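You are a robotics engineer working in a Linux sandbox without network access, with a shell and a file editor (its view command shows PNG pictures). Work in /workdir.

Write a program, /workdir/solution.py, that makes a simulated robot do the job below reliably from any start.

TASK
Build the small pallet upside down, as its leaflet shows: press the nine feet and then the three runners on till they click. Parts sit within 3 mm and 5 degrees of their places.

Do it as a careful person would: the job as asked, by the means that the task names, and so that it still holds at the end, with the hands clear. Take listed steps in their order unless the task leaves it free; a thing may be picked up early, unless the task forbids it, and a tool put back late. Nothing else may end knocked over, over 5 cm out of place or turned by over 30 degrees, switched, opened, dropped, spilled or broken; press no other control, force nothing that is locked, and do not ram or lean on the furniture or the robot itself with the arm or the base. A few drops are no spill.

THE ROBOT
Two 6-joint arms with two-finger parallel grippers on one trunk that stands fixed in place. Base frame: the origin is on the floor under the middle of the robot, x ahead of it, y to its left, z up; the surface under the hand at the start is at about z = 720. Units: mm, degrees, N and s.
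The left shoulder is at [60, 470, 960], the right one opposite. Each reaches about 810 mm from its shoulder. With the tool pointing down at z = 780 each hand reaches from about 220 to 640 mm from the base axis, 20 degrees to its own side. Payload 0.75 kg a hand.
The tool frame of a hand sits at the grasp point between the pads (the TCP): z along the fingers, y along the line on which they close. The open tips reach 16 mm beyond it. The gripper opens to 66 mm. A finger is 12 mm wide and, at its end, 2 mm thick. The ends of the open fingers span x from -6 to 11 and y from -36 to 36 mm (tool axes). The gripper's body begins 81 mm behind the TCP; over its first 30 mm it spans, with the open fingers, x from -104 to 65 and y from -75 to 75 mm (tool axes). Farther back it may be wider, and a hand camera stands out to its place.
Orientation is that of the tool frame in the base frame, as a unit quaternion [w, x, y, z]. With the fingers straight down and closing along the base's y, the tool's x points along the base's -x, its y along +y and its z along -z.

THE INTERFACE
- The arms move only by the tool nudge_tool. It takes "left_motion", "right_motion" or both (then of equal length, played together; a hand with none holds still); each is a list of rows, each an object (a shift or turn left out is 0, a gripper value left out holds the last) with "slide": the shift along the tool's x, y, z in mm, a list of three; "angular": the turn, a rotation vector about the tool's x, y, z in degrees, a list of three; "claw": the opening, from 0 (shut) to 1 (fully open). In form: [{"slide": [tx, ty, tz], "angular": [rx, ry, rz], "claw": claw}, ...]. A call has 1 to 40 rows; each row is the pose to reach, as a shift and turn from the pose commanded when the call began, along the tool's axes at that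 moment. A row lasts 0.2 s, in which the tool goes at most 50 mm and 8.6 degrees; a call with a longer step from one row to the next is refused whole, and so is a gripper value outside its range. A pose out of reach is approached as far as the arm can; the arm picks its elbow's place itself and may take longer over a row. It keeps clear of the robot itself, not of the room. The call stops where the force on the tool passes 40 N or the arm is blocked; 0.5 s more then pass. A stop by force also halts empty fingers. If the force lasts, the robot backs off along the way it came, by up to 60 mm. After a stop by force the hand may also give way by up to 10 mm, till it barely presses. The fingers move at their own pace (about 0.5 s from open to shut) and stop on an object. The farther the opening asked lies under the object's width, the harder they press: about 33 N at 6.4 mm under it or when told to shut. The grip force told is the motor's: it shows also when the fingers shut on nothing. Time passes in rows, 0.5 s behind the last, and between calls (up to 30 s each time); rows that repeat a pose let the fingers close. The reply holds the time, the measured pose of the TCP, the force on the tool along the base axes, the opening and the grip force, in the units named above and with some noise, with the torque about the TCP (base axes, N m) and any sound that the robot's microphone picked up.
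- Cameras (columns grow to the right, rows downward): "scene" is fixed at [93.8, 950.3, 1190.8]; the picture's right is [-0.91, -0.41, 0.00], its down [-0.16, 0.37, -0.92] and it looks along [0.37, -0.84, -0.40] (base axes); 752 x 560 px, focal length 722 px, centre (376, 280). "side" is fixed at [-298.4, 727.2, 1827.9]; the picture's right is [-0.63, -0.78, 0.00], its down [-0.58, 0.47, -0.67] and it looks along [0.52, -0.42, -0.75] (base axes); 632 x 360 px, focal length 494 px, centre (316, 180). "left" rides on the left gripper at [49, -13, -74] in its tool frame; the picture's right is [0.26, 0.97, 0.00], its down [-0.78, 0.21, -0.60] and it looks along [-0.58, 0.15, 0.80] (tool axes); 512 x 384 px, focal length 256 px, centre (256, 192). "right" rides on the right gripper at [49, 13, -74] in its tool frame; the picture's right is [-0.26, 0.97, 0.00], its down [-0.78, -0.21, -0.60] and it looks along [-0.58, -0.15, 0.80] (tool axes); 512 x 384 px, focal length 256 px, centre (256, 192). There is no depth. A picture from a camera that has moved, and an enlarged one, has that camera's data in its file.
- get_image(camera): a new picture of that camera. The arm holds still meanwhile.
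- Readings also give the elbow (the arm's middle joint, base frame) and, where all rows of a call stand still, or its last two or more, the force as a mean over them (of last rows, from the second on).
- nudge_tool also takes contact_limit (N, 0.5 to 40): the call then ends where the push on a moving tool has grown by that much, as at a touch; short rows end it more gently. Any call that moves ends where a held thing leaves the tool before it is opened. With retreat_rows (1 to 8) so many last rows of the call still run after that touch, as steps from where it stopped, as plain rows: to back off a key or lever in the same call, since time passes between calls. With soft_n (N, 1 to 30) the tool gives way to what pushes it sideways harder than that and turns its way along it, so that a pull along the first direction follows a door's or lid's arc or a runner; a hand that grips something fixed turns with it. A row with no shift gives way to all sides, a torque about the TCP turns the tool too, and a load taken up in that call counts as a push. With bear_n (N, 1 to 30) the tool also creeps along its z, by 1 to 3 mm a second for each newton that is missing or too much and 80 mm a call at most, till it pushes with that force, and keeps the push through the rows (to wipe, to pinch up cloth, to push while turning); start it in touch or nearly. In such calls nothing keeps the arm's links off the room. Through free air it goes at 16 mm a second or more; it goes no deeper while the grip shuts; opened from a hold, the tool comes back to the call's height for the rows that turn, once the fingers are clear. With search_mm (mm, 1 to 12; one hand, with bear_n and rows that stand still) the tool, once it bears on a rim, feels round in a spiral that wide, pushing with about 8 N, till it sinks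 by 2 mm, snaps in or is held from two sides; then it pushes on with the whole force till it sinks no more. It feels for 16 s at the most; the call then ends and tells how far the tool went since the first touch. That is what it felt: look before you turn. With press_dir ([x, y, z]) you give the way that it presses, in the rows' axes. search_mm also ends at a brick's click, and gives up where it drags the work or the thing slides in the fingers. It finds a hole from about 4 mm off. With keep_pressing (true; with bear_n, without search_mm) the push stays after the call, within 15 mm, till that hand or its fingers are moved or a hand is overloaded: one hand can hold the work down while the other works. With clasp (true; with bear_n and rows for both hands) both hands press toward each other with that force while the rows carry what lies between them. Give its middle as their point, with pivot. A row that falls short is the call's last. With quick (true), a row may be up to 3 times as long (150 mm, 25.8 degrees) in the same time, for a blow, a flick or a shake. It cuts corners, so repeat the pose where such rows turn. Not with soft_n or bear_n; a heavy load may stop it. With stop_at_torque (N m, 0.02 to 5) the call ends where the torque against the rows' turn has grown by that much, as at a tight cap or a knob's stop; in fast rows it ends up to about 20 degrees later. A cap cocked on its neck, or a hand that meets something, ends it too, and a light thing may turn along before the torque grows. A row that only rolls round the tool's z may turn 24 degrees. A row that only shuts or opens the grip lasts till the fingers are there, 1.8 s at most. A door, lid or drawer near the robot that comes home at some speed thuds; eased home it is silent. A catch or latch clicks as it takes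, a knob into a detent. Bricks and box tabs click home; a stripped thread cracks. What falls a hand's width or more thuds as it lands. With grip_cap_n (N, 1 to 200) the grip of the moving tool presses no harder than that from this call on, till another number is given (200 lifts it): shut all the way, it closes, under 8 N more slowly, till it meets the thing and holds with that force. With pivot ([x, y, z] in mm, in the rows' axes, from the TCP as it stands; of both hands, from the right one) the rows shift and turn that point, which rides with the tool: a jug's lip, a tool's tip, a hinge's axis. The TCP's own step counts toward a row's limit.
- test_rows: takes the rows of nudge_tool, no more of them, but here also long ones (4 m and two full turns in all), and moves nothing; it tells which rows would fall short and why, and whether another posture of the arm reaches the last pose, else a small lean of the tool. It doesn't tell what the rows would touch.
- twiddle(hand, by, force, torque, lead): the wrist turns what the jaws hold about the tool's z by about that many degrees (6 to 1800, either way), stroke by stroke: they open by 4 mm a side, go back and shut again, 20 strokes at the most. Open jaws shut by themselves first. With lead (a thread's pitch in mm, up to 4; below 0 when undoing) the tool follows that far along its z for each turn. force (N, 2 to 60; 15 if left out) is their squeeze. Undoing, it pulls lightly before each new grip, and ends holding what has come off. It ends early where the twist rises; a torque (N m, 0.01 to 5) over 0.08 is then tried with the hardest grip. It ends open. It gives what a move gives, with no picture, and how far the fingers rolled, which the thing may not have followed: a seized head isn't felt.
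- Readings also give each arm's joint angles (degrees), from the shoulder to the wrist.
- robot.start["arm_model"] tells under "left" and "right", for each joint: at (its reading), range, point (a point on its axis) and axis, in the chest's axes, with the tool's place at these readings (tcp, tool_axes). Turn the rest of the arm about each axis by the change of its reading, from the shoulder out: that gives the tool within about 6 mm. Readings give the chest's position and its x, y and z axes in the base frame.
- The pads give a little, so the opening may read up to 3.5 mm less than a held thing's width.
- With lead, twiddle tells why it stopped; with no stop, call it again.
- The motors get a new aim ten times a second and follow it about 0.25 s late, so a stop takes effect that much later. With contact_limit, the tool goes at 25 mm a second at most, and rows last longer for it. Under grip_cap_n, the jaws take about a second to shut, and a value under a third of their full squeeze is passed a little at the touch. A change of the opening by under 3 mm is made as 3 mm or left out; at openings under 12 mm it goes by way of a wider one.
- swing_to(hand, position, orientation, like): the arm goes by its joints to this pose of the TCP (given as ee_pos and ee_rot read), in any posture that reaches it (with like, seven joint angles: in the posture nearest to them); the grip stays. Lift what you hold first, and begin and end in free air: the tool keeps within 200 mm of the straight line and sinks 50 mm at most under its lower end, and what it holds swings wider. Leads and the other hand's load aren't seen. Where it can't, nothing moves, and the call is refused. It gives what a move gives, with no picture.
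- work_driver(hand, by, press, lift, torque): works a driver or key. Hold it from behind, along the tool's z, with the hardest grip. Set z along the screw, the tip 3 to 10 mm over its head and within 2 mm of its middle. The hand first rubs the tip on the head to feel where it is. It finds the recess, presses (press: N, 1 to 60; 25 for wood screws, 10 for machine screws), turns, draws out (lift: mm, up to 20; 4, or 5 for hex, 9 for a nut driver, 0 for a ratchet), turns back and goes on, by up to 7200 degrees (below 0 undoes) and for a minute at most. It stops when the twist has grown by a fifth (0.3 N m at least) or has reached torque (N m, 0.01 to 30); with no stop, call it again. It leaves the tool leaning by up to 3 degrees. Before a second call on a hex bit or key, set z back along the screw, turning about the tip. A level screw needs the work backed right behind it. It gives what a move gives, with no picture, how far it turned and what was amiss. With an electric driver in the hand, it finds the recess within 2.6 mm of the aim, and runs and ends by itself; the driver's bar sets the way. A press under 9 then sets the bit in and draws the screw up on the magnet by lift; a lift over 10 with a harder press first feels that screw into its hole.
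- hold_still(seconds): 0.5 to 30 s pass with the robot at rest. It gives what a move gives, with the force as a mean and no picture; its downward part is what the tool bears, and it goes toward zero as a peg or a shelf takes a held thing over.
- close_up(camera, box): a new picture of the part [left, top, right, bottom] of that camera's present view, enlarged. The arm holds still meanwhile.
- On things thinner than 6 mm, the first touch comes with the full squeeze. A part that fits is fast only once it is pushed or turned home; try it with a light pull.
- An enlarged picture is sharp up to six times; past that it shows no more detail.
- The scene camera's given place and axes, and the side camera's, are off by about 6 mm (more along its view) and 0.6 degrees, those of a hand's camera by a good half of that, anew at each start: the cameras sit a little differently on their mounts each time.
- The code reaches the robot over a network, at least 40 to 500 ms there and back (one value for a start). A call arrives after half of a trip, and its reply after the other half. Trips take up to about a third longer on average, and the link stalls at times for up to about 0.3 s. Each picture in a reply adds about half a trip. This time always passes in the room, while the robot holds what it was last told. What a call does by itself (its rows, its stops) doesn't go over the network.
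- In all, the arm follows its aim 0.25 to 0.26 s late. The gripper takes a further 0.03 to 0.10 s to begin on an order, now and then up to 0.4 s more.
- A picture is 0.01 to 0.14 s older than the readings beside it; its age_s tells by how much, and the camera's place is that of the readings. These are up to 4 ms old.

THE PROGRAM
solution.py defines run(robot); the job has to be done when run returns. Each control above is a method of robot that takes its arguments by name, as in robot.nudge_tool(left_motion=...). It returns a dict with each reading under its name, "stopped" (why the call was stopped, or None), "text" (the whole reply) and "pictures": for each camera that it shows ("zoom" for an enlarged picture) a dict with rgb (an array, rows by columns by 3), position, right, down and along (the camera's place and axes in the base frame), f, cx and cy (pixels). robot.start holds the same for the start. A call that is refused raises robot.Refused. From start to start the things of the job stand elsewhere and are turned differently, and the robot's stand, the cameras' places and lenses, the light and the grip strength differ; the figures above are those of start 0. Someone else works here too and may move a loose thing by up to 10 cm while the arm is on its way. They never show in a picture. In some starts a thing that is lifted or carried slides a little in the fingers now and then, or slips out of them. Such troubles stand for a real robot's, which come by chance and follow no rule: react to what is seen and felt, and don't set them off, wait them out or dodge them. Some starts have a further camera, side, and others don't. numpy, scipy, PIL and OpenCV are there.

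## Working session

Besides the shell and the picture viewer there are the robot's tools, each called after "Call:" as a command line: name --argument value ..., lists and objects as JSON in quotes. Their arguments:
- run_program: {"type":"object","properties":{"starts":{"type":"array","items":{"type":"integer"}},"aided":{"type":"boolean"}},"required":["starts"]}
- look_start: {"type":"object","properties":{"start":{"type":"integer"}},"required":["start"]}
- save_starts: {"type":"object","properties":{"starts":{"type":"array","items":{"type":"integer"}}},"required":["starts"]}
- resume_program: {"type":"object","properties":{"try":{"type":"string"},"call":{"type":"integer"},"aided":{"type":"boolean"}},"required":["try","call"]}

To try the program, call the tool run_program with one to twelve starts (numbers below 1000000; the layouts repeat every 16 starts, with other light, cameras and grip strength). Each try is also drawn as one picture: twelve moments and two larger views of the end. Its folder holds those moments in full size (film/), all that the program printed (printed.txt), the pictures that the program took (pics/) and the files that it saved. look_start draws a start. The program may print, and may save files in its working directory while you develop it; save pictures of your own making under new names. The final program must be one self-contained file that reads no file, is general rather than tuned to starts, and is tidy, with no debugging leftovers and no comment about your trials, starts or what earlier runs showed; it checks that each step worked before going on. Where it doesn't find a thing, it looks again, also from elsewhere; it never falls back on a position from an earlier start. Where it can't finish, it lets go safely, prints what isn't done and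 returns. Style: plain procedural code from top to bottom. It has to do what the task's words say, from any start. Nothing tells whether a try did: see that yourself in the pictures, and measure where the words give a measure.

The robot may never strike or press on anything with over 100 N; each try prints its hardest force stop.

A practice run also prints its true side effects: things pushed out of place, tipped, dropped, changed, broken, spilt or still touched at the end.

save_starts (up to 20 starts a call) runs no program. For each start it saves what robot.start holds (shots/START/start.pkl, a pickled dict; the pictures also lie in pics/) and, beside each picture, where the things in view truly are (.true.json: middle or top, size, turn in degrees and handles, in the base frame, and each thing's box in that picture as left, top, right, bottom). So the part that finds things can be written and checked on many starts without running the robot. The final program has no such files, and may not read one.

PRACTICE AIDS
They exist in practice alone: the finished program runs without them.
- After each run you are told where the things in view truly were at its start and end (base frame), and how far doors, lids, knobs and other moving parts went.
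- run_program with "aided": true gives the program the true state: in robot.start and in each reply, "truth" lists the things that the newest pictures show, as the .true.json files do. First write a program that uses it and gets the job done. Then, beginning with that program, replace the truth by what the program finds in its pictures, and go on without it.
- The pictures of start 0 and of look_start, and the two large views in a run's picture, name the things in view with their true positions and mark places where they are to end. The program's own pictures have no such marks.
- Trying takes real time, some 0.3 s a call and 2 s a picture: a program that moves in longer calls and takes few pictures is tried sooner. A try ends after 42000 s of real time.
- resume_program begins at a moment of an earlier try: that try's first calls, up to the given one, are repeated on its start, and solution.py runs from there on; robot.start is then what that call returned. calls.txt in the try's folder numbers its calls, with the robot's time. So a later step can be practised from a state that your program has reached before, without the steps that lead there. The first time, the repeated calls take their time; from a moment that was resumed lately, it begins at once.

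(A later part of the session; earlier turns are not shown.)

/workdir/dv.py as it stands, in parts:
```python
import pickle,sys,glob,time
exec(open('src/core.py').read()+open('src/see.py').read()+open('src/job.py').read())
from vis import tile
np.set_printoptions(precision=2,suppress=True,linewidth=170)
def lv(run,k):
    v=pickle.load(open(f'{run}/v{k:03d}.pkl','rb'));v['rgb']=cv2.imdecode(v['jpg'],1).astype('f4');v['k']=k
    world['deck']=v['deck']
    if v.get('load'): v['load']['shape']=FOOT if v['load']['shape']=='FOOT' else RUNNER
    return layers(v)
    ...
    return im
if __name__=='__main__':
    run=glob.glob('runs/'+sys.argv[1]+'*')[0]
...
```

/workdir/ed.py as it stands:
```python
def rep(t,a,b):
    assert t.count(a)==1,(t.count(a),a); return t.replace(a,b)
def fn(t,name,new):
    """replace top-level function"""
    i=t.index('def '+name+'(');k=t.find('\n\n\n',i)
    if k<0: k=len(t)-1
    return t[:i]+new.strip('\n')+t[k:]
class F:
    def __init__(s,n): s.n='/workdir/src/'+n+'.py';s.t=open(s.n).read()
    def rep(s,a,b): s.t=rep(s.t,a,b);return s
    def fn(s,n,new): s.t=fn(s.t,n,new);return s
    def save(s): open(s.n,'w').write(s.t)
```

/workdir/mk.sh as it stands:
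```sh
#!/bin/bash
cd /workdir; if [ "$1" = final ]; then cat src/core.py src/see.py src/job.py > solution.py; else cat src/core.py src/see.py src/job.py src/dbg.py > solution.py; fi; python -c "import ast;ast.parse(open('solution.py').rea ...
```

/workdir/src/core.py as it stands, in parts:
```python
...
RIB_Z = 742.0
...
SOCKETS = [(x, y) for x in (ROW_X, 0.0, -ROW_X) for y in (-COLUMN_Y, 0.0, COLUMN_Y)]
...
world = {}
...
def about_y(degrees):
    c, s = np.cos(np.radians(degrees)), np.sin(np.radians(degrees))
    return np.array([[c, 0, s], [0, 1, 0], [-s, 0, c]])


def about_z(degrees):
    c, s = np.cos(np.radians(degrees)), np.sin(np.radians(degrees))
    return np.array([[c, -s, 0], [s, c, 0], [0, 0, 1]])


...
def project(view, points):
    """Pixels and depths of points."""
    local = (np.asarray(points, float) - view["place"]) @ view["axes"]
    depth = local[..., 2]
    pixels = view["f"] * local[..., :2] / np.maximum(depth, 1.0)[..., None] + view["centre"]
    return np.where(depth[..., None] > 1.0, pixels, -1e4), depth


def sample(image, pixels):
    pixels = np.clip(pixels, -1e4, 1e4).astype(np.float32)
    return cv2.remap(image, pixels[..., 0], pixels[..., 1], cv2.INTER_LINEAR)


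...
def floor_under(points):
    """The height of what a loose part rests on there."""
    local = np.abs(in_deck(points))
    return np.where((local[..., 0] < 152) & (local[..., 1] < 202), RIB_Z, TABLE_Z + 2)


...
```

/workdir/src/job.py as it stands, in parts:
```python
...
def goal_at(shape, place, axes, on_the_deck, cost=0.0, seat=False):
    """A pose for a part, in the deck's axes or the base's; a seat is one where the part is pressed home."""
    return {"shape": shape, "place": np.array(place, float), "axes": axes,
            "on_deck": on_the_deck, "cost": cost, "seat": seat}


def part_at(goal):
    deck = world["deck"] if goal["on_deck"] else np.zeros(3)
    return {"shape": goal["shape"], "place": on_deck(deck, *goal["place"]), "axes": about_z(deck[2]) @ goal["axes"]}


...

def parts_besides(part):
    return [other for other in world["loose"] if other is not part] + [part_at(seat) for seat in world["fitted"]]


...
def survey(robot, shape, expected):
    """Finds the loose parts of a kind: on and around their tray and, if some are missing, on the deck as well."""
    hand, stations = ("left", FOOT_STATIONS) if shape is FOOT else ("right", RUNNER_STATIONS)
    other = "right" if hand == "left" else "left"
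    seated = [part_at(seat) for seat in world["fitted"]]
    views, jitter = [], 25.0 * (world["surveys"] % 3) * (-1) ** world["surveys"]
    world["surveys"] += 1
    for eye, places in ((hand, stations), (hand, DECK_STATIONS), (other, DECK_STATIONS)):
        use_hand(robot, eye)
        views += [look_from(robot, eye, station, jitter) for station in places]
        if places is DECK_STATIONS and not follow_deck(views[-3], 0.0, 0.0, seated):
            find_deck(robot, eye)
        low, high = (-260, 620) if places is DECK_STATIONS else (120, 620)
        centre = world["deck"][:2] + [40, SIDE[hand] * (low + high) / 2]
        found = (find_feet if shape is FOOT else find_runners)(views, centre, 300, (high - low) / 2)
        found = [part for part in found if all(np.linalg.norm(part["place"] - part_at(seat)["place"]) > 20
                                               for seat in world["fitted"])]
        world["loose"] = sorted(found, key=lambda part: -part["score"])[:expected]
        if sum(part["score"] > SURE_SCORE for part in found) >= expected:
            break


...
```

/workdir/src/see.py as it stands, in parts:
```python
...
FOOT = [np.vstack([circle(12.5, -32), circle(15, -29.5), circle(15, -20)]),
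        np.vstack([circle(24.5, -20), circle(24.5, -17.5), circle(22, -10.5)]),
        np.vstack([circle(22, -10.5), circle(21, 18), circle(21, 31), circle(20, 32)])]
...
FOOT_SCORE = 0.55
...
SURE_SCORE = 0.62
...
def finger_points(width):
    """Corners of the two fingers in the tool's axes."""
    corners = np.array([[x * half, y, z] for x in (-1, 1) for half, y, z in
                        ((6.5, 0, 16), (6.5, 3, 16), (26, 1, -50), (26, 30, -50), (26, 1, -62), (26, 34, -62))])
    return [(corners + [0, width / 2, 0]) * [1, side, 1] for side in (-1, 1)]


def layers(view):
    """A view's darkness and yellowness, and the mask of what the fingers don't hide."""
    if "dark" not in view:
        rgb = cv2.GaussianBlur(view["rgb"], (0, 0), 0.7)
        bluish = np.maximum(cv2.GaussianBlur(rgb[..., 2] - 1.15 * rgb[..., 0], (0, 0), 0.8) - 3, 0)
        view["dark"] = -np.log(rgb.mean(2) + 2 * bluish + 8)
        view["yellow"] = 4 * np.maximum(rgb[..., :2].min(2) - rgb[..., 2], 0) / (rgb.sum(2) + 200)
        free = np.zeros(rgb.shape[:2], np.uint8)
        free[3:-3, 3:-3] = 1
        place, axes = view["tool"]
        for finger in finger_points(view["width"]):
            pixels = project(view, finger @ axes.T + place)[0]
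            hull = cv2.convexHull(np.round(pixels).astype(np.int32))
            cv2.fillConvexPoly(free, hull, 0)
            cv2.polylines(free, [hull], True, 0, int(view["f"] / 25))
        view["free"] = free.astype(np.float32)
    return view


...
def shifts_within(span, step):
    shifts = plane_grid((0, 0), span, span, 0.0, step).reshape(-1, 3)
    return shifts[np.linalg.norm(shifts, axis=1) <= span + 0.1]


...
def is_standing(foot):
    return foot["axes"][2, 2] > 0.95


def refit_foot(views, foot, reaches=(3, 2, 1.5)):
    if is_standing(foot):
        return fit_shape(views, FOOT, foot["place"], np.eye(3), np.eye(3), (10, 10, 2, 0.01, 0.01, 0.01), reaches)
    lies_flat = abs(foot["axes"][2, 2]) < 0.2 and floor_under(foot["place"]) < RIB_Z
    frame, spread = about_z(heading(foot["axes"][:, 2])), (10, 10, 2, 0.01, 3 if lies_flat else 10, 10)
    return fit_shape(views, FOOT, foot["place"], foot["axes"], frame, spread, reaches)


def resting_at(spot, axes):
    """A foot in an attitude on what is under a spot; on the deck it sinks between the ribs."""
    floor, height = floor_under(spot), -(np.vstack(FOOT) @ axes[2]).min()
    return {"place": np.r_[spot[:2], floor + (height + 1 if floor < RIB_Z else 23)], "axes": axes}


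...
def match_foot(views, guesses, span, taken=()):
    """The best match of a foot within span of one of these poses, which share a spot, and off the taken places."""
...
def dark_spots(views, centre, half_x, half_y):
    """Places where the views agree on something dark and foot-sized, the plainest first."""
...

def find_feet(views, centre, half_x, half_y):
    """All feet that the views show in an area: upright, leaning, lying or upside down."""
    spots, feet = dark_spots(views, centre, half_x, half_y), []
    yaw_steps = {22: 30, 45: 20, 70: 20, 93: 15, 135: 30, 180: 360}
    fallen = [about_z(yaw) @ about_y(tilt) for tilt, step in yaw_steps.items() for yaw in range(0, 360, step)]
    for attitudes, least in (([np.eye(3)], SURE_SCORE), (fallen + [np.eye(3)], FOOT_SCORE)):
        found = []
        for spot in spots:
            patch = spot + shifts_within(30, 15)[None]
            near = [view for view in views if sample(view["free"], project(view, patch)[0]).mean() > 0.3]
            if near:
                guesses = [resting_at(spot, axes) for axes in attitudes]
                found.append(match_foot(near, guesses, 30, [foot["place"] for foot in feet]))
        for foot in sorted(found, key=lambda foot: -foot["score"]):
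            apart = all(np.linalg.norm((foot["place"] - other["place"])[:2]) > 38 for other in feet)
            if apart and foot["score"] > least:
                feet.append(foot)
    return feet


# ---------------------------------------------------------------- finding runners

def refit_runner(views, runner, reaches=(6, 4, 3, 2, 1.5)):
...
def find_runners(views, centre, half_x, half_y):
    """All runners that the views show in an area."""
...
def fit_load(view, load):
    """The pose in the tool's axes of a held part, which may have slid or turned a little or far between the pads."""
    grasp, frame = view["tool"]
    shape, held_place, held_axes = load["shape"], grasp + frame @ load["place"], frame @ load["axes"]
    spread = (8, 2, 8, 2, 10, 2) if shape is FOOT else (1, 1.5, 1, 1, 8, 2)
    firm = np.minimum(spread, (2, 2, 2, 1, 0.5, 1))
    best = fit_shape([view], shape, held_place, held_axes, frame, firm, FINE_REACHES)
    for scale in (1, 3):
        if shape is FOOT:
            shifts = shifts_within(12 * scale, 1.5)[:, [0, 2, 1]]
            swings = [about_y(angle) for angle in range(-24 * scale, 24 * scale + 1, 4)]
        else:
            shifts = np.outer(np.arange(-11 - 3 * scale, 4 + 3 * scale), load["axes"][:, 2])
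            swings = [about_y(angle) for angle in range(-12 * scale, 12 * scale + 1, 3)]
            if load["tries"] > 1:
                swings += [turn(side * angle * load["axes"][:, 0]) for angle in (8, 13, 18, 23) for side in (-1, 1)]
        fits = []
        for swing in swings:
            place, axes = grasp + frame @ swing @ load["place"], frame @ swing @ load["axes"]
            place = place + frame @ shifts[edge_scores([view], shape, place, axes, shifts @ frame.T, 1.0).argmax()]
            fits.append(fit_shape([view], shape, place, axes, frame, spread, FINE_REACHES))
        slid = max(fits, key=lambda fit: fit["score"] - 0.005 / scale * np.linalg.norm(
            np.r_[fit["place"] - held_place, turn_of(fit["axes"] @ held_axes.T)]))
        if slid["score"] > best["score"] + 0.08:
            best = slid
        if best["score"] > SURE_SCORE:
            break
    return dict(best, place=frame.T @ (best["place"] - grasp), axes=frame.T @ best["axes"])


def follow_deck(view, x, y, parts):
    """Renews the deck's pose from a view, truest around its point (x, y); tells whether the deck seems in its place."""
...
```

```bash
cd /workdir; for r in 031_start204 031_start201; do echo == $r; grep -E "SEAT|MISHAP|set down calls|SCENARIO|survey|RENEW|>> .*(stop|reach|thud)" runs/$r/log.txt | cut -c1-175 | sed 's/ call~[0-9]*//' | head -110; done
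```

```text
== 031_start204
survey views 18 24 expected 9 ['[701. 198. 743.] t94 0.92', '[481. 249. 758.] t0 0.84', '[568. 402. 757.] t0 0.84', '[480. 325. 758.] t0 0.83', '[391. 400. 758.] t0 0.82', '[3
t=110.3 SEAT 0 left [392.5 248.2 756.7] -> [-59.1  63.  762. ] seat=False cost 32 tilt 10 cpu 0.8
!!! MISHAP a part has moved 58 view 25 t 133.7
survey views 26 32 expected 9 ['[701. 197. 743.] t94 0.91', '[480. 325. 757.] t0 0.83', '[392. 324. 757.] t0 0.82', '[480. 401. 757.] t0 0.81', '[568. 402. 757.] t0 0.80', '[3
t=152.7 SEAT 0 left [392.1 323.9 757.4] -> [-59.1  63.  762. ] seat=False cost 35 tilt 10 cpu 0.9
SCENARIO tries (True, True, True) 3
      >> 81 ['stopped in row 6 (left hand): the held thing left the tool; the commanded pose is now the measured one']
!!! MISHAP a part slipped from the left hand 81 view 33 t 188.4
survey views 34 48 expected 9 ['[700. 198. 744.] t92 0.94', '[481. 249. 757.] t0 0.82', '[568. 402. 756.] t0 0.82', '[424. 263. 756.] t0 0.80', '[479. 401. 757.] t0 0.78', '[3
t=281.3 SEAT 0 left [391.4 400.3 756.4] -> [-59.1  63.  762. ] seat=False cost 36 tilt 10 cpu 1.0
SCENARIO tries (True, True, True) 2
!!! MISHAP a part has been put back 131 view 51 t 342.1
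survey views 52 66 expected 9 ['[700. 198. 744.] t94 0.94', '[424. 262. 757.] t0 0.82', '[391. 399. 756.] t0 0.82', '[481. 249. 756.] t0 0.81', '[568. 402. 757.] t0 0.78', '[4
t=438.2 SEAT 0 left [391.1 399.  756.3] -> [-59.1  63.  762. ] seat=False cost 35 tilt 10 cpu 0.9
t=501.2 SEAT 0 right [435.1  35.7 762. ] -> [ 118.4 -168.   766. ] seat=True cost 9 tilt 20 cpu 0.2
SCENARIO tries (True, False, True) 3
   set down calls 11 TRUE-est [ 0.5  0.9 -0.9] tilt 0 yaw -39.3 deckerr [ 0.1 -0.3 -0. ]
!!! MISHAP a part has been set down by feel 201 view 71 t 536.5
survey views 72 86 expected 9 ['[700. 198. 744.] t93 0.94', '[436.  36. 763.] t0 0.85', '[568. 402. 756.] t0 0.84', '[481. 249. 757.] t0 0.82', '[424. 262. 756.] t0 0.80', '[4
t=633.5 SEAT 0 right [435.8  36.3 763.2] -> [ 118.4 -168.   766. ] seat=True cost 10 tilt 20 cpu 0.2
SCENARIO tries (True, False, True) 2
!!! MISHAP a part has been put back 251 view 89 t 691.1
survey views 90 104 expected 9 ['[700. 198. 744.] t93 0.94', '[436.  37. 763.] t0 0.87', '[481. 249. 756.] t0 0.81', '[424. 262. 756.] t0 0.77', '[480. 401. 756.] t0 0.73', '[
t=787.2 SEAT 0 right [436.   37.  763.1] -> [ 118.4 -168.   766. ] seat=True cost 10 tilt 20 cpu 0.1
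t=851.0 SEAT 1 left [424.2 261.9 756.3] -> [-59.1 105.  762. ] seat=False cost 61 tilt 10 cpu 1.0
t=885.2 SEAT 1 right [434.6  77.8 762. ] -> [118.4   0.  766. ] seat=True cost 42 tilt 45 cpu 0.9
t=927.3 SEAT 2 left [480.8 248.9 755.9] -> [118.4 168.  766. ] seat=True cost 22 tilt 20 cpu 0.2
      >> 357 ['stopped in row 7 (left hand): the held thing left the tool; the commanded pose is now the measured one']
!!! MISHAP a part slipped from the left hand 357 view 119 t 949.0
survey views 120 134 expected 7 ['[700. 198. 744.] t94 0.93', '[568. 402. 757.] t0 0.79', '[480. 325. 756.] t0 0.72', '[480. 401. 756.] t0 0.68']
t=1043.7 SEAT 2 left [480.2 324.5 756.5] -> [118.4 168.  766. ] seat=True cost 24 tilt 25 cpu 0.1
t=1112.3 SEAT 3 left [479.6 401.  756.4] -> [-59.1  63.  762. ] seat=False cost 29 tilt 10 cpu 0.9
t=1146.2 SEAT 3 right [435.8  35.4 762. ] -> [   0. -168.  766.] seat=True cost 9 tilt 20 cpu 0.2
      >> 441 ['stopped in row 7 (right hand): the held thing left the tool; the commanded pose is now the measured one']
!!! MISHAP a part slipped from the right hand 441 view 144 t 1167.8
survey views 145 155 expected 6 ['[422. 368. 749.] t93 0.92', '[701. 197. 744.] t95 0.92', '[437.  32. 762.] t0 0.85', '[568. 402. 757.] t0 0.80', '[513. 290. 748.] t92 0.68',
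t=1219.9 SEAT 3 right [436.6  31.5 761.6] -> [   0. -168.  766.] seat=True cost 10 tilt 20 cpu 0.2
t=1289.7 SEAT 4 left [568.  401.7 757.1] -> [  0.   0. 766.] seat=True cost 26 tilt 30 cpu 0.2
t=1330.4 SEAT 5 left [422.3 368.  748.7] -> [404.4 326.3 756. ] seat=False cost 29 tilt 50 cpu 0.1
SCENARIO tries (True, True, False) 3
   set down calls 11 TRUE-est [-1.2  1.1 -1.7] tilt 93 yaw 57.7 deckerr [ 0.1 -0.2  0.3]
!!! MISHAP a part has been set down by feel 529 view 166 t 1364.1
survey views 167 173 expected 4 ['[702. 197. 743.] t95 0.91', '[423. 369. 748.] t93 0.89', '[565. 340. 749.] t93 0.80', '[513. 289. 748.] t92 0.69']
t=1385.8 SEAT 5 left [423.  369.2 748. ] -> [404.4 326.3 756. ] seat=False cost 29 tilt 50 cpu 0.1
SCENARIO tries (True, True, False) 2
!!! MISHAP a part has been put back 561 view 176 t 1433.8
survey views 177 183 expected 4 ['[701. 197. 743.] t96 0.92', '[422. 367. 748.] t93 0.89', '[564. 340. 749.] t93 0.81', '[513. 290. 749.] t93 0.74']
t=1455.1 SEAT 5 left [421.6 367.1 748.2] -> [404.4 326.3 756. ] seat=False cost 29 tilt 50 cpu 0.1
t=1510.5 SEAT 5 left [404.4 326.3 756. ] -> [  0. 168. 766.] seat=True cost 7 tilt 10 cpu 0.2
t=1550.4 SEAT 6 left [513.1 289.6 748.8] -> [475.2 326.8 756. ] seat=False cost 42 tilt 50 cpu 0.2
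t=1586.5 SEAT 6 left [475.2 326.8 756. ] -> [-59.1  63.  762. ] seat=False cost 35 tilt 10 cpu 1.1
t=1620.7 SEAT 6 right [436.8  34.2 762. ] -> [-118.4 -168.   766. ] seat=True cost 15 tilt 15 cpu 0.3
t=1658.5 SEAT 7 left [564.4 340.1 748.8] -> [404.4 326.3 747. ] seat=False cost 25 tilt 90 cpu 0.6
t=1697.1 SEAT 7 left [404.4 326.3 747. ] -> [475.2 326.8 756. ] seat=False cost 21 tilt 50 cpu 0.2
t=1731.9 SEAT 7 left [475.2 326.8 756. ] -> [-118.4    0.   766. ] seat=True cost 5 tilt 10 cpu 0.2
      >> 720 ['stopped in row 7 (left hand): the held thing left the tool; the commanded pose is now the measured one']
!!! MISHAP a part slipped from the left hand 720 view 214 t 1751.3
survey views 215 221 expected 2 ['[702. 197. 743.] t95 0.91', '[428. 283. 749.] t90 0.91']
t=1770.7 SEAT 7 left [427.7 283.3 749.5] -> [475.2 326.8 756. ] seat=False cost 30 tilt 50 cpu 0.2
t=1832.3 SEAT 7 left [475.2 326.8 756. ] -> [-118.4    0.   766. ] seat=True cost 5 tilt 10 cpu 0.2
t=1871.7 SEAT 8 left [701.8 197.4 743. ] -> [404.4 326.3 747. ] seat=False cost 231 tilt 90 cpu 0.4
t=1909.4 SEAT 8 left [404.4 326.3 747. ] -> [475.2 326.8 756. ] seat=False cost 21 tilt 50 cpu 0.2
t=1943.8 SEAT 8 left [475.2 326.8 756. ] -> [-118.4  168.   766. ] seat=True cost 5 tilt 10 cpu 0.1
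survey views 243 245 expected 3 ['[ 463. -297.  750.] t0 0.94', '[ 463. -376.  750.] t0 0.94', '[ 464. -455.  750.] t0 0.93']
t=1988.7 SEAT 9 right [ 462.9 -297.4  750.5] -> [-34.5  72.  768. ] seat=False cost 110 tilt 36 cpu 0.9
SCENARIO tries (False, True, True) 3
   set down calls 11 TRUE-est [ 1.7  1.2 -0.4] tilt 0 yaw -0.3 deckerr [-0.5 -0.1  0.5]
!!! MISHAP a part has been set down by feel 858 view 246 t 2027.8
survey views 247 249 expected 3 ['[ 464. -376.  751.] t0 0.95', '[ 463. -454.  750.] t0 0.93', '[ 464. -298.  750.] t0 0.89']
t=2042.9 SEAT 9 right [ 464.2 -297.9  750.2] -> [-34.5  72.  768. ] seat=False cost 112 tilt 32 cpu 0.9
SCENARIO tries (False, True, True) 2
!!! MISHAP a part has been put back 885 view 252 t 2082.7
survey views 253 255 expected 3 ['[ 463. -376.  750.] t0 0.94', '[ 464. -455.  750.] t0 0.93', '[ 462. -299.  750.] t0 0.92']
t=2096.9 SEAT 9 right [ 461.7 -299.2  750.4] -> [-34.5  72.  768. ] seat=False cost 113 tilt 32 cpu 1.0
t=2141.2 SEAT 9 left [461.6  43.3 768. ] -> [  0. 168. 812.] seat=True cost 32 tilt 12 cpu 0.1
SCENARIO tries (False, False, True) 3
   set down calls 11 TRUE-est [-1.9 -1.1  1. ] tilt 0 yaw 10.7 deckerr [-0.2 -0.2  0.5]
!!! MISHAP a part has been set down by feel 930 view 260 t 2176.1
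survey views 261 267 expected 3 ['[ 465. -376.  750.] t0 0.94', '[ 467. -455.  751.] t0 0.94', '[463.  48. 762.] t1 0.89']
t=2201.0 SEAT 9 left [463.4  48.2 762.4] -> [  0. 168. 812.] seat=True cost 59 tilt 12 cpu 0.9
SCENARIO tries (False, False, True) 2
!!! MISHAP a part has been put back 964 view 270 t 2236.2
survey views 271 277 expected 3 ['[ 464. -376.  751.] t0 0.95', '[ 464. -454.  750.] t0 0.93', '[462.  45. 767.] t1 0.81']
t=2260.3 SEAT 9 left [461.8  44.5 767.3] -> [  0. 168. 812.] seat=True cost 33 tilt 12 cpu 0.1
t=2303.0 SEAT 10 right [ 464.1 -376.   750.9] -> [  0.   0. 812.] seat=True cost 39 tilt 12 cpu 0.1
t=2341.0 SEAT 11 right [ 463.9 -453.9  750.2] -> [   0. -168.  812.] seat=True cost 18 tilt 12 cpu 0.0
      >> 1035 ['stopped in row 7 (right hand): the held thing left the tool; the commanded pose is now the measured one']
!!! MISHAP a part slipped from the right hand 1035 view 288 t 2358.8
survey views 289 291 expected 1 ['[ 466. -439.  750.] t0 0.94']
t=2367.0 SEAT 11 right [ 466.  -438.6  750.1] -> [   0. -168.  812.] seat=True cost 18 tilt 12 cpu 0.0
== 031_start201
survey views 18 24 expected 9 ['[659. 457. 743.] t93 0.89', '[567. 549. 757.] t0 0.83', '[391. 548. 757.] t0 0.81', '[391. 472. 758.] t0 0.79', '[391. 396. 758.] t0 0.79', '[4
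t=93.6 SEAT 0 left [391.  396.1 757.6] -> [-59.1 -63.  762. ] seat=False cost 60 tilt 10 cpu 0.9
!!! MISHAP a part has moved 58 view 25 t 113.7
survey views 26 32 expected 9 ['[659. 457. 743.] t96 0.85', '[391. 472. 758.] t0 0.80', '[479. 472. 758.] t0 0.80', '[479. 548. 757.] t0 0.79', '[567. 548. 758.] t0 0.79', '[5
t=129.1 SEAT 0 left [390.8 472.  757.8] -> [-59.1 -63.  762. ] seat=False cost 61 tilt 10 cpu 0.9
SCENARIO tries (True, True, True) 3
   set down calls 11 TRUE-est [ 3.8  0.4 -1.7] tilt 0 yaw -0.2 deckerr [-0.  0. -0.]
!!! MISHAP a part has been set down by feel 91 view 33 t 170.3
survey views 34 40 expected 9 ['[658. 457. 744.] t92 0.88', '[567. 549. 757.] t0 0.84', '[391. 548. 756.] t0 0.82', '[568. 473. 757.] t0 0.79', '[479. 548. 757.] t0 0.79', '[4
t=184.8 SEAT 0 left [392.5 472.5 756.1] -> [-59.1 -63.  762. ] seat=False cost 61 tilt 10 cpu 0.9
SCENARIO tries (True, True, True) 2
!!! MISHAP a part has been put back 123 view 43 t 220.2
survey views 44 50 expected 9 ['[659. 457. 743.] t94 0.88', '[567. 549. 757.] t0 0.84', '[391. 548. 758.] t0 0.81', '[393. 472. 758.] t0 0.79', '[479. 472. 758.] t0 0.77', '[4
t=235.6 SEAT 0 left [393.2 471.6 758. ] -> [-59.1 -63.  762. ] seat=False cost 60 tilt 10 cpu 1.0
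t=278.2 SEAT 0 right [423.8  63.6 762. ] -> [ 118.4 -168.   766. ] seat=True cost 32 tilt 40 cpu 0.1
SCENARIO tries (True, False, True) 3
   set down calls 11 TRUE-est [ 1.   0.8 -0.6] tilt 0 yaw 0.8 deckerr [ 0.1 -0.2 -0. ]
!!! MISHAP a part has been set down by feel 176 view 55 t 307.6
survey views 56 66 expected 9 ['[426.  61. 763.] t0 0.87', '[658. 457. 744.] t93 0.87', '[567. 549. 757.] t0 0.83', '[391. 548. 756.] t0 0.80', '[479. 549. 757.] t0 0.79', '[4
t=353.1 SEAT 0 right [425.9  61.4 762.7] -> [ 118.4 -168.   766. ] seat=True cost 32 tilt 40 cpu 0.1
SCENARIO tries (True, False, True) 2
!!! MISHAP a part has been put back 220 view 69 t 411.3
survey views 70 80 expected 9 ['[660. 457. 742.] t90 0.85', '[480. 472. 756.] t0 0.84', '[427.  61. 761.] t0 0.83', '[480. 549. 755.] t0 0.82', '[391. 548. 758.] t0 0.80', '[5
t=454.2 SEAT 0 right [426.9  61.2 761.3] -> [ 118.4 -168.   766. ] seat=True cost 32 tilt 40 cpu 0.1
t=511.9 SEAT 1 left [391.  547.7 758. ] -> [118.4   0.  766. ] seat=True cost 27 tilt 20 cpu 0.2
t=545.7 SEAT 2 left [432.3 403.3 755.6] -> [118.4 168.  766. ] seat=True cost 6 tilt 10 cpu 0.2
t=572.8 SEAT 3 left [479.6 396.2 756.5] -> [   0. -168.  766.] seat=True cost 29 tilt 30 cpu 0.2
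t=605.1 SEAT 4 left [479.6 472.3 756.4] -> [  0.   0. 766.] seat=True cost 10 tilt 10 cpu 0.2
t=634.7 SEAT 5 left [479.7 549.1 755.4] -> [  0. 168. 766.] seat=True cost 5 tilt 10 cpu 0.2
t=662.8 SEAT 6 left [568.  472.5 756.6] -> [-118.4 -168.   766. ] seat=True cost 10 tilt 10 cpu 0.1
t=693.5 SEAT 7 left [567.9 549.6 755.6] -> [-118.4    0.   766. ] seat=True cost 4 tilt 10 cpu 0.1
t=723.2 SEAT 8 left [660.2 456.9 741.7] -> [406.3 473.9 747. ] seat=False cost 53 tilt 90 cpu 0.6
SCENARIO tries (True, True, False) 3
   set down calls 11 TRUE-est [ 2.7 -2.1 -2.2] tilt 93 yaw 43.8 deckerr [ 0.9 -0.3 -0.3]
!!! MISHAP a part has been set down by feel 436 view 121 t 752.6
survey views 122 128 expected 1 ['[660. 457. 743.] t92 0.92']
t=770.0 SEAT 8 left [659.8 456.9 742.7] -> [406.3 473.9 747. ] seat=False cost 54 tilt 90 cpu 0.6
SCENARIO tries (True, True, False) 2
!!! MISHAP a part has been put back 471 view 131 t 809.7
survey views 132 138 expected 1 ['[660. 455. 744.] t93 0.93']
t=827.1 SEAT 8 left [660.  455.  743.8] -> [406.3 473.9 747. ] seat=False cost 55 tilt 90 cpu 0.6
t=870.0 SEAT 8 left [406.3 473.9 747. ] -> [476.9 474.3 756. ] seat=False cost 20 tilt 50 cpu 0.2
t=898.2 SEAT 8 left [476.9 474.3 756. ] -> [-118.4  168.   766. ] seat=True cost 6 tilt 10 cpu 0.2
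survey views 151 153 expected 3 ['[ 474. -302.  750.] t0 0.93', '[ 466. -223.  750.] t0 0.92', '[ 460. -145.  750.] t0 0.89']
t=937.4 SEAT 9 right [ 460.  -145.   749.9] -> [-34.5 -96.  768. ] seat=False cost 97 tilt 28 cpu 1.1
SCENARIO tries (False, True, True) 3
   set down calls 11 TRUE-est [ 2.3  3.9 -0.4] tilt 0 yaw 3.8 deckerr [ 0.7  0.4 -0.2]
!!! MISHAP a part has been set down by feel 570 view 154 t 962.7
survey views 155 157 expected 3 ['[ 465. -222.  751.] t0 0.95', '[ 462. -142.  750.] t0 0.93', '[ 472. -300.  750.] t0 0.93']
t=970.9 SEAT 9 right [ 461.7 -141.8  750.3] -> [-34.5 -96.  768. ] seat=False cost 96 tilt 28 cpu 1.2
SCENARIO tries (False, True, True) 2
!!! MISHAP a part has been put back 594 view 160 t 994.2
survey views 161 163 expected 3 ['[ 466. -221.  750.] t0 0.94', '[ 472. -301.  750.] t0 0.93', '[ 463. -141.  750.] t0 0.92']
t=1002.2 SEAT 9 right [ 462.9 -140.7  750.2] -> [-34.5 -96.  768. ] seat=False cost 96 tilt 28 cpu 1.2
t=1026.4 SEAT 9 left [453.6  28.2 768. ] -> [  0. 168. 812.] seat=True cost 32 tilt 12 cpu 0.1
SCENARIO tries (False, False, True) 3
   set down calls 11 TRUE-est [ 1.4 -2.3  0.8] tilt 0 yaw 10.8 deckerr [ 0.7  0.4 -0.2]
!!! MISHAP a part has been set down by feel 638 view 168 t 1055.4
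survey views 169 171 expected 3 ['[ 465. -222.  750.] t0 0.94', '[ 471. -301.  750.] t0 0.93', '[459.  35. 755.] t4 0.87']
t=1066.8 SEAT 9 left [458.6  35.  755.4] -> [  0. 168. 812.] seat=True cost 85 tilt 12 cpu 1.1
SCENARIO tries (False, False, True) 2
!!! MISHAP a part has been put back 666 view 174 t 1094.9
survey views 175 181 expected 3 ['[ 466. -222.  751.] t0 0.95', '[ 473. -301.  750.] t0 0.93', '[460.  24. 769.] t0 0.89']
t=1115.0 SEAT 9 left [460.1  24.1 769.3] -> [  0. 168. 812.] seat=True cost 34 tilt 12 cpu 0.1
t=1148.5 SEAT 10 right [ 465.5 -222.2  750.7] -> [-34.5 -96.  768. ] seat=False cost 102 tilt 20 cpu 1.1
t=1174.5 SEAT 10 left [454.4  28.2 768. ] -> [  0.   0. 812.] seat=True cost 34 tilt 12 cpu 0.1
t=1206.3 SEAT 11 right [ 472.7 -300.7  750.3] -> [   0. -168.  812.] seat=True cost 25 tilt 16 cpu 0.0
```

```bash
cd /workdir && cat t16.py; grep -E "^survey" runs/031_start204/log.txt | head -8 | cut -c1-400; python dv.py 031_start204 120 121 122 123 124 125
```

```text
# re-run all logged foot surveys with the present finder
from dv import *
import re
for run in sys.argv[1:]:
  for run in sorted(glob.glob('runs/'+run+'*')):
    for l in open(run+'/log.txt'):
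        m=re.match(r'survey views (\d+) (\d+) expected (\d+) (.*)',l)
        if not m: continue
        a,b,n=map(int,m.groups()[:3])
        V=[lv(run,k) for k in range(a,b)]
        if V[0]['hand']!='left': continue
        low,high=(120,620) if b-a==6 else (-260,620)
        t=time.time();ft=find_feet(V,world['deck'][:2]+[40,(low+high)/2],300,(high-low)/2)
        ft=[f for f in ft if not(floor_under(f['place'])>=RIB_Z and is_standing(f) and f['score']>.6)]
        print(run[5:],a,b,'exp',n,'got',len(ft),f'{time.time()-t:.0f}s',[f"{p['place'].round(0)} t{np.degrees(np.arccos(p['axes'][2,2])):.0f} {p['score']:.2f}" for p in ft if not(is_standing(p) and p['score']>.68)],flush=True)
survey views 18 24 expected 9 ['[701. 198. 743.] t94 0.92', '[481. 249. 758.] t0 0.84', '[568. 402. 757.] t0 0.84', '[480. 325. 758.] t0 0.83', '[391. 400. 758.] t0 0.82', '[392. 248. 757.] t0 0.80', '[480. 401. 757.] t0 0.78', '[392. 324. 757.] t0 0.77', '[565. 340. 749.] t95 0.69']
survey views 26 32 expected 9 ['[701. 197. 743.] t94 0.91', '[480. 325. 757.] t0 0.83', '[392. 324. 757.] t0 0.82', '[480. 401. 757.] t0 0.81', '[568. 402. 757.] t0 0.80', '[391. 400. 757.] t0 0.75', '[481. 249. 756.] t0 0.74', '[566. 340. 747.] t93 0.73', '[424. 261. 757.] t0 0.68']
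survey views 34 48 expected 9 ['[700. 198. 744.] t92 0.94', '[481. 249. 757.] t0 0.82', '[568. 402. 756.] t0 0.82', '[424. 263. 756.] t0 0.80', '[479. 401. 757.] t0 0.78', '[391. 400. 756.] t0 0.77', '[480. 325. 758.] t0 0.72', '[565. 340. 749.] t88 0.68', '[432. 356. 748.] t93 0.56']
survey views 52 66 expected 9 ['[700. 198. 744.] t94 0.94', '[424. 262. 757.] t0 0.82', '[391. 399. 756.] t0 0.82', '[481. 249. 756.] t0 0.81', '[568. 402. 757.] t0 0.78', '[480. 325. 757.] t0 0.73', '[480. 401. 756.] t0 0.71', '[565. 340. 749.] t94 0.64']
survey views 72 86 expected 9 ['[700. 198. 744.] t93 0.94', '[436.  36. 763.] t0 0.85', '[568. 402. 756.] t0 0.84', '[481. 249. 757.] t0 0.82', '[424. 262. 756.] t0 0.80', '[479. 401. 757.] t0 0.73', '[480. 325. 757.] t0 0.68', '[565. 340. 748.] t94 0.68']
survey views 90 104 expected 9 ['[700. 198. 744.] t93 0.94', '[436.  37. 763.] t0 0.87', '[481. 249. 756.] t0 0.81', '[424. 262. 756.] t0 0.77', '[480. 401. 756.] t0 0.73', '[568. 402. 757.] t0 0.67', '[480. 325. 756.] t0 0.67', '[564. 340. 748.] t94 0.60']
survey views 120 134 expected 7 ['[700. 198. 744.] t94 0.93', '[568. 402. 757.] t0 0.79', '[480. 325. 756.] t0 0.72', '[480. 401. 756.] t0 0.68']
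survey views 145 155 expected 6 ['[422. 368. 749.] t93 0.92', '[701. 197. 744.] t95 0.92', '[437.  32. 762.] t0 0.85', '[568. 402. 757.] t0 0.80', '[513. 290. 748.] t92 0.68', '[565. 340. 748.] t92 0.65']
```

View /workdir/v/a.png

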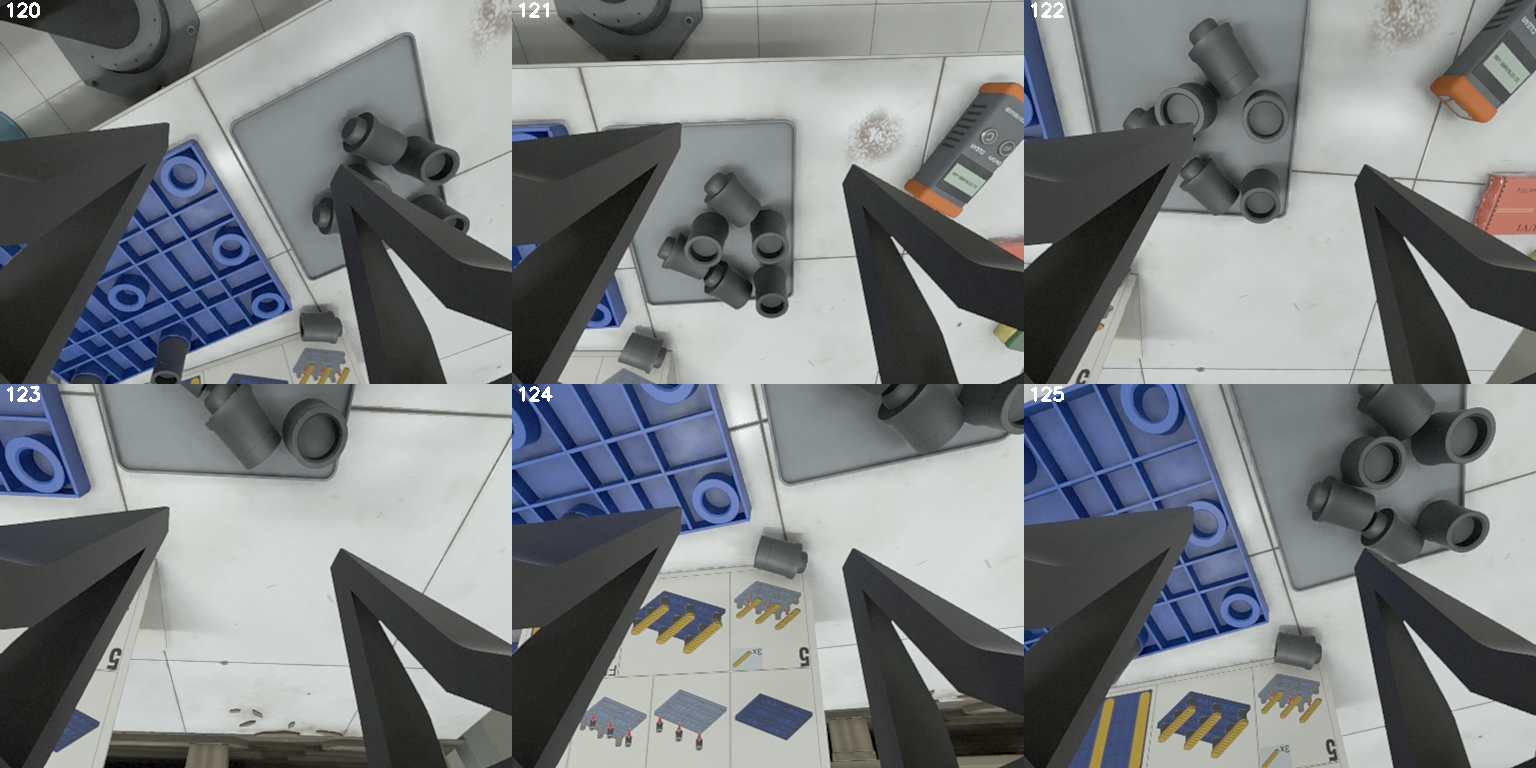

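```bash
cd /workdir && rm -rf /tmp/old && mkdir -p /tmp/old && cp -r src dv.py t16.py vis.py /tmp/old/ && ln -s /workdir/runs /tmp/old/runs && python - <<'E'
from ed import *
s=F('see')
s.rep('''def layers(view):''','''def blank_out(free, view, points, margin):
    """Clears the mask free where a convex body shows in a view, and over a margin in pixels."""
    pixels, depth = project(view, points)
    if depth.min() > 1:
        hull = cv2.convexHull(np.round(pixels).astype(np.int32))
        cv2.fillConvexPoly(free, hull, 0)
        cv2.polylines(free, [hull], True, 0, 2 * margin)


def layers(view):''')
s.rep('''        free = np.zeros(rgb.shape[:2], np.uint8)
        free[3:-3, 3:-3] = 1
        place, axes = view["tool"]
        for finger in finger_points(view["width"]):
            pixels = project(view, finger @ axes.T + place)[0]
            hull = cv2.convexHull(np.round(pixels).astype(np.int32))
            cv2.fillConvexPoly(free, hull, 0)
            cv2.polylines(free, [hull], True, 0, int(view["f"] / 25))
        view["free"] = free.astype(np.float32)
    return view
''','''        view["free"] = np.zeros(rgb.shape[:2], np.float32)
        view["free"][3:-3, 3:-3] = 1
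        place, axes = view["tool"]
        for finger in finger_points(view["width"]):
            blank_out(view["free"], view, finger @ axes.T + place, 5)
    return view


def without(view, feet):
    """A view in which these feet are masked out."""
    free = view["free"].copy()
    for foot in feet:
        for piece in FOOT:
            blank_out(free, view, piece @ foot["axes"].T + foot["place"], 1)
    return dict(view, free=free)
''')
s.fn('find_feet','''
def find_feet(views, centre, half_x, half_y):
    """All feet that the views show in an area: first the upright ones, then in what is left the fallen ones."""
    yaw_steps = {0: 360, 22: 30, 45: 20, 70: 20, 93: 15, 135: 30, 180: 360}
    any_attitude = [about_z(yaw) @ about_y(tilt) for tilt, step in yaw_steps.items() for yaw in range(0, 360, step)]
    feet = []
    for attitudes, least in [([np.eye(3)], SURE_SCORE)] + 3 * [(any_attitude, FOOT_SCORE)]:
        rest, found, count = [without(view, feet) for view in views], [], len(feet)
        for spot in dark_spots(rest, centre, half_x, half_y):
            patch = spot + shifts_within(30, 15)[None]
            near = [view for view in rest if sample(view["free"], project(view, patch)[0]).mean() > 0.3]
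            if near:
                guesses = [resting_at(spot, axes) for axes in attitudes]
                found.append(match_foot(near, guesses, 30, [foot["place"] for foot in feet]))
        for foot in sorted(found, key=lambda foot: -foot["score"]):
            apart = all(np.linalg.norm((foot["place"] - other["place"])[:2]) > 38 for other in feet)
            if apart and foot["score"] > least:
                feet.append(foot)
        if attitudes is any_attitude and len(feet) == count:
            break
    return feet
''').save()
E
python - <<'E'
import pickle,glob,numpy as np
exec(open('/workdir/dv.py').read().split("if __name__")[0].replace("open('src","open('/workdir/src").replace("from vis import tile",""))
for r in ('031_start204','030_start200','030_start207'):
    v=lv('/workdir/runs/'+r,20);p,R=v['tool'];print(v['f'],[project(v,f@R.T+p)[1].min().round(1) for f in finger_points(v['width'])],[project(v,f@R.T+p)[1].min().round(1) for f in finger_points(0)],v['free'].mean())
E
export OMP_NUM_THREADS=1 OPENBLAS_NUM_THREADS=1; (cd /tmp/old && timeout 550 python t16.py 031_start204 > /tmp/s_old.txt 2>&1 &); timeout 550 python t16.py 031_start204 | cut -c1-330; echo OLD; cut -c1-330 /tmp/s_old.txt
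```

```text
256.3 [np.float64(14.2), np.float64(29.4)] [np.float64(19.1), np.float64(24.4)] 0.6328888
256.3 [np.float64(11.3), np.float64(26.1)] [np.float64(16.2), np.float64(21.3)] 0.6315155
256.3 [np.float64(10.7), np.float64(26.0)] [np.float64(15.7), np.float64(21.0)] 0.6233673
031_start204 18 24 exp 9 got 9 45s ['[701. 198. 743.] t94 0.92', '[565. 340. 748.] t94 0.72']
031_start204 26 32 exp 9 got 9 51s ['[701. 197. 743.] t94 0.91', '[566. 340. 747.] t92 0.74']
031_start204 34 48 exp 9 got 9 167s ['[700. 197. 744.] t92 0.94', '[432. 356. 748.] t93 0.78', '[565. 340. 748.] t95 0.77']
031_start204 52 66 exp 9 got 9 121s ['[700. 198. 744.] t93 0.94', '[565. 340. 748.] t94 0.78', '[432. 356. 749.] t93 0.71']
031_start204 72 86 exp 9 got 8 121s ['[700. 198. 744.] t93 0.94', '[565. 340. 748.] t94 0.78', '[432. 356. 749.] t93 0.64']
OLD
031_start204 18 24 exp 9 got 9 20s ['[701. 198. 743.] t94 0.92', '[565. 340. 749.] t95 0.69']
031_start204 26 32 exp 9 got 9 32s ['[701. 197. 743.] t94 0.91', '[566. 340. 747.] t93 0.73']
031_start204 34 48 exp 9 got 9 72s ['[700. 197. 744.] t92 0.94', '[565. 340. 748.] t95 0.68', '[432. 356. 748.] t93 0.56']
031_start204 52 66 exp 9 got 8 54s ['[700. 198. 744.] t93 0.94', '[565. 340. 749.] t94 0.64']
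031_start204 72 86 exp 9 got 7 71s ['[700. 198. 744.] t93 0.94', '[565. 340. 748.] t94 0.68']
031_start204 90 104 exp 9 got 7 69s ['[568. 402. 757.] t0 0.67', '[480. 325. 756.] t0 0.67', '[700. 198. 744.] t93 0.94', '[565. 340. 748.] t94 0.61']
031_start204 120 134 exp 7 got 4 63s ['[700. 198. 744.] t94 0.94']
031_start204 145 155 exp 6 got 6 41s ['[422. 368. 749.] t92 0.92', '[701. 197. 743.] t94 0.92', '[513. 290. 748.] t92 0.68', '[565. 340. 748.] t92 0.65', '[ 579. -168.  763.] t95 0.55']
031_start204 167 173 exp 4 got 4 24s ['[702. 197. 743.] t95 0.91', '[423. 369. 748.] t93 0.89', '[565. 340. 749.] t93 0.80', '[513. 289. 748.] t92 0.69']
031_start204 177 183 exp 4 got 4 30s ['[701. 197. 743.] t96 0.92', '[422. 367. 748.] t93 0.89', '[564. 340. 749.] t93 0.81', '[513. 290. 749.] t93 0.74']
031_start204 215 221 exp 2 got 3 23s ['[702. 197. 743.] t95 0.91', '[428. 283. 749.] t90 0.91', '[234. 144. 760.] t138 0.55']
```

```bash
cd /workdir && python - <<'E'
from ed import *
s=F('see')
s.fn('find_feet','''
def find_feet(views, centre, half_x, half_y, seated, expected):
    """The loose feet that the views show in an area: first the upright ones, then in what is left the fallen ones."""
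    yaw_steps = {0: 360, 22: 30, 45: 20, 70: 20, 93: 15, 135: 30, 180: 360}
    any_attitude = [about_z(yaw) @ about_y(tilt) for tilt, step in yaw_steps.items() for yaw in range(0, 360, step)]
    feet = []
    for attitudes, least in [([np.eye(3)], SURE_SCORE)] + 3 * [(any_attitude, FOOT_SCORE)]:
        rest, found, count = [without(view, seated + feet) for view in views], [], len(feet)
        for spot in dark_spots(rest, centre, half_x, half_y):
            patch = spot + shifts_within(30, 15)[None]
            near = [view for view in rest if sample(view["free"], project(view, patch)[0]).mean() > 0.3]
            if near:
                guesses = [resting_at(spot, axes) for axes in attitudes]
                found.append(match_foot(near, guesses, 30, [foot["place"] for foot in seated + feet]))
        for foot in sorted(found, key=lambda foot: -foot["score"]):
            apart = all(np.linalg.norm((foot["place"] - other["place"])[:2]) > 38 for other in feet)
            if apart and foot["score"] > least:
                feet.append(foot)
        if attitudes is any_attitude and (len(feet) == count or count_sure(feet) >= expected):
            break
    return feet
''')
s.rep('''def refit_foot(''','''def count_sure(parts):
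    return sum(part["score"] > SURE_SCORE for part in parts)


def refit_foot(''')
s.save()
j=F('job')
j.rep('''        found = (find_feet if shape is FOOT else find_runners)(views, centre, 300, (high - low) / 2)
        found = [part for part in found if all(np.linalg.norm(part["place"] - part_at(seat)["place"]) > 20
                                               for seat in world["fitted"])]
        world["loose"] = sorted(found, key=lambda part: -part["score"])[:expected]
        if sum(part["score"] > SURE_SCORE for part in found) >= expected:
            break
''','''        if shape is FOOT:
            found = find_feet(views, centre, 300, (high - low) / 2, seated_parts(), expected)
        else:
            found = [runner for runner in find_runners(views, centre, 300, (high - low) / 2)
                     if all(np.linalg.norm(runner["place"] - other["place"]) > 20 for other in seated_parts())]
        world["loose"] = sorted(found, key=lambda part: -part["score"])[:expected]
        if count_sure(found) >= expected:
            break
''')
j.rep('''    seated = [part_at(seat) for seat in world["fitted"]]
''','')
j.rep('''follow_deck(views[-3], 0.0, 0.0, seated):''','''follow_deck(views[-3], 0.0, 0.0, seated_parts()):''')
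j.rep('''def parts_besides(part):
    return [other for other in world["loose"] if other is not part] + [part_at(seat) for seat in world["fitted"]]
''','''def seated_parts():
    return [part_at(seat) for seat in world["fitted"]]


def parts_besides(part):
    return [other for other in world["loose"] if other is not part] + seated_parts()
''')
j.save()
t=open('t16.py').read()
t=t.replace("300,(high-low)/2)","300,(high-low)/2,[part_at(goal_at(FOOT,[x,y,766],np.eye(3),True)) for x,y in SOCKETS[:V[0]['nfit']]],n)")
t=t.replace("        ft=[f for f in ft if not(floor_under(f['place'])>=RIB_Z and is_standing(f) and f['score']>.6)]\n","")
open('t16.py','w').write(t)
E
./mk.sh; export OMP_NUM_THREADS=1 OPENBLAS_NUM_THREADS=1; (python t16.py 031 030 > /tmp/s_a.txt 2>&1 &) ; python t16.py 021 020 019 018 > /tmp/s_b.txt 2>&1; while pgrep -f t16.py >/dev/null; do sleep 5; done; cat /tmp/s_a.txt /tmp/s_b.txt | cut -c1-260
```

```text
Still running in the background as job /tmp/bash_jobs.1000/25c0caac69b9 (pid 7797).
```

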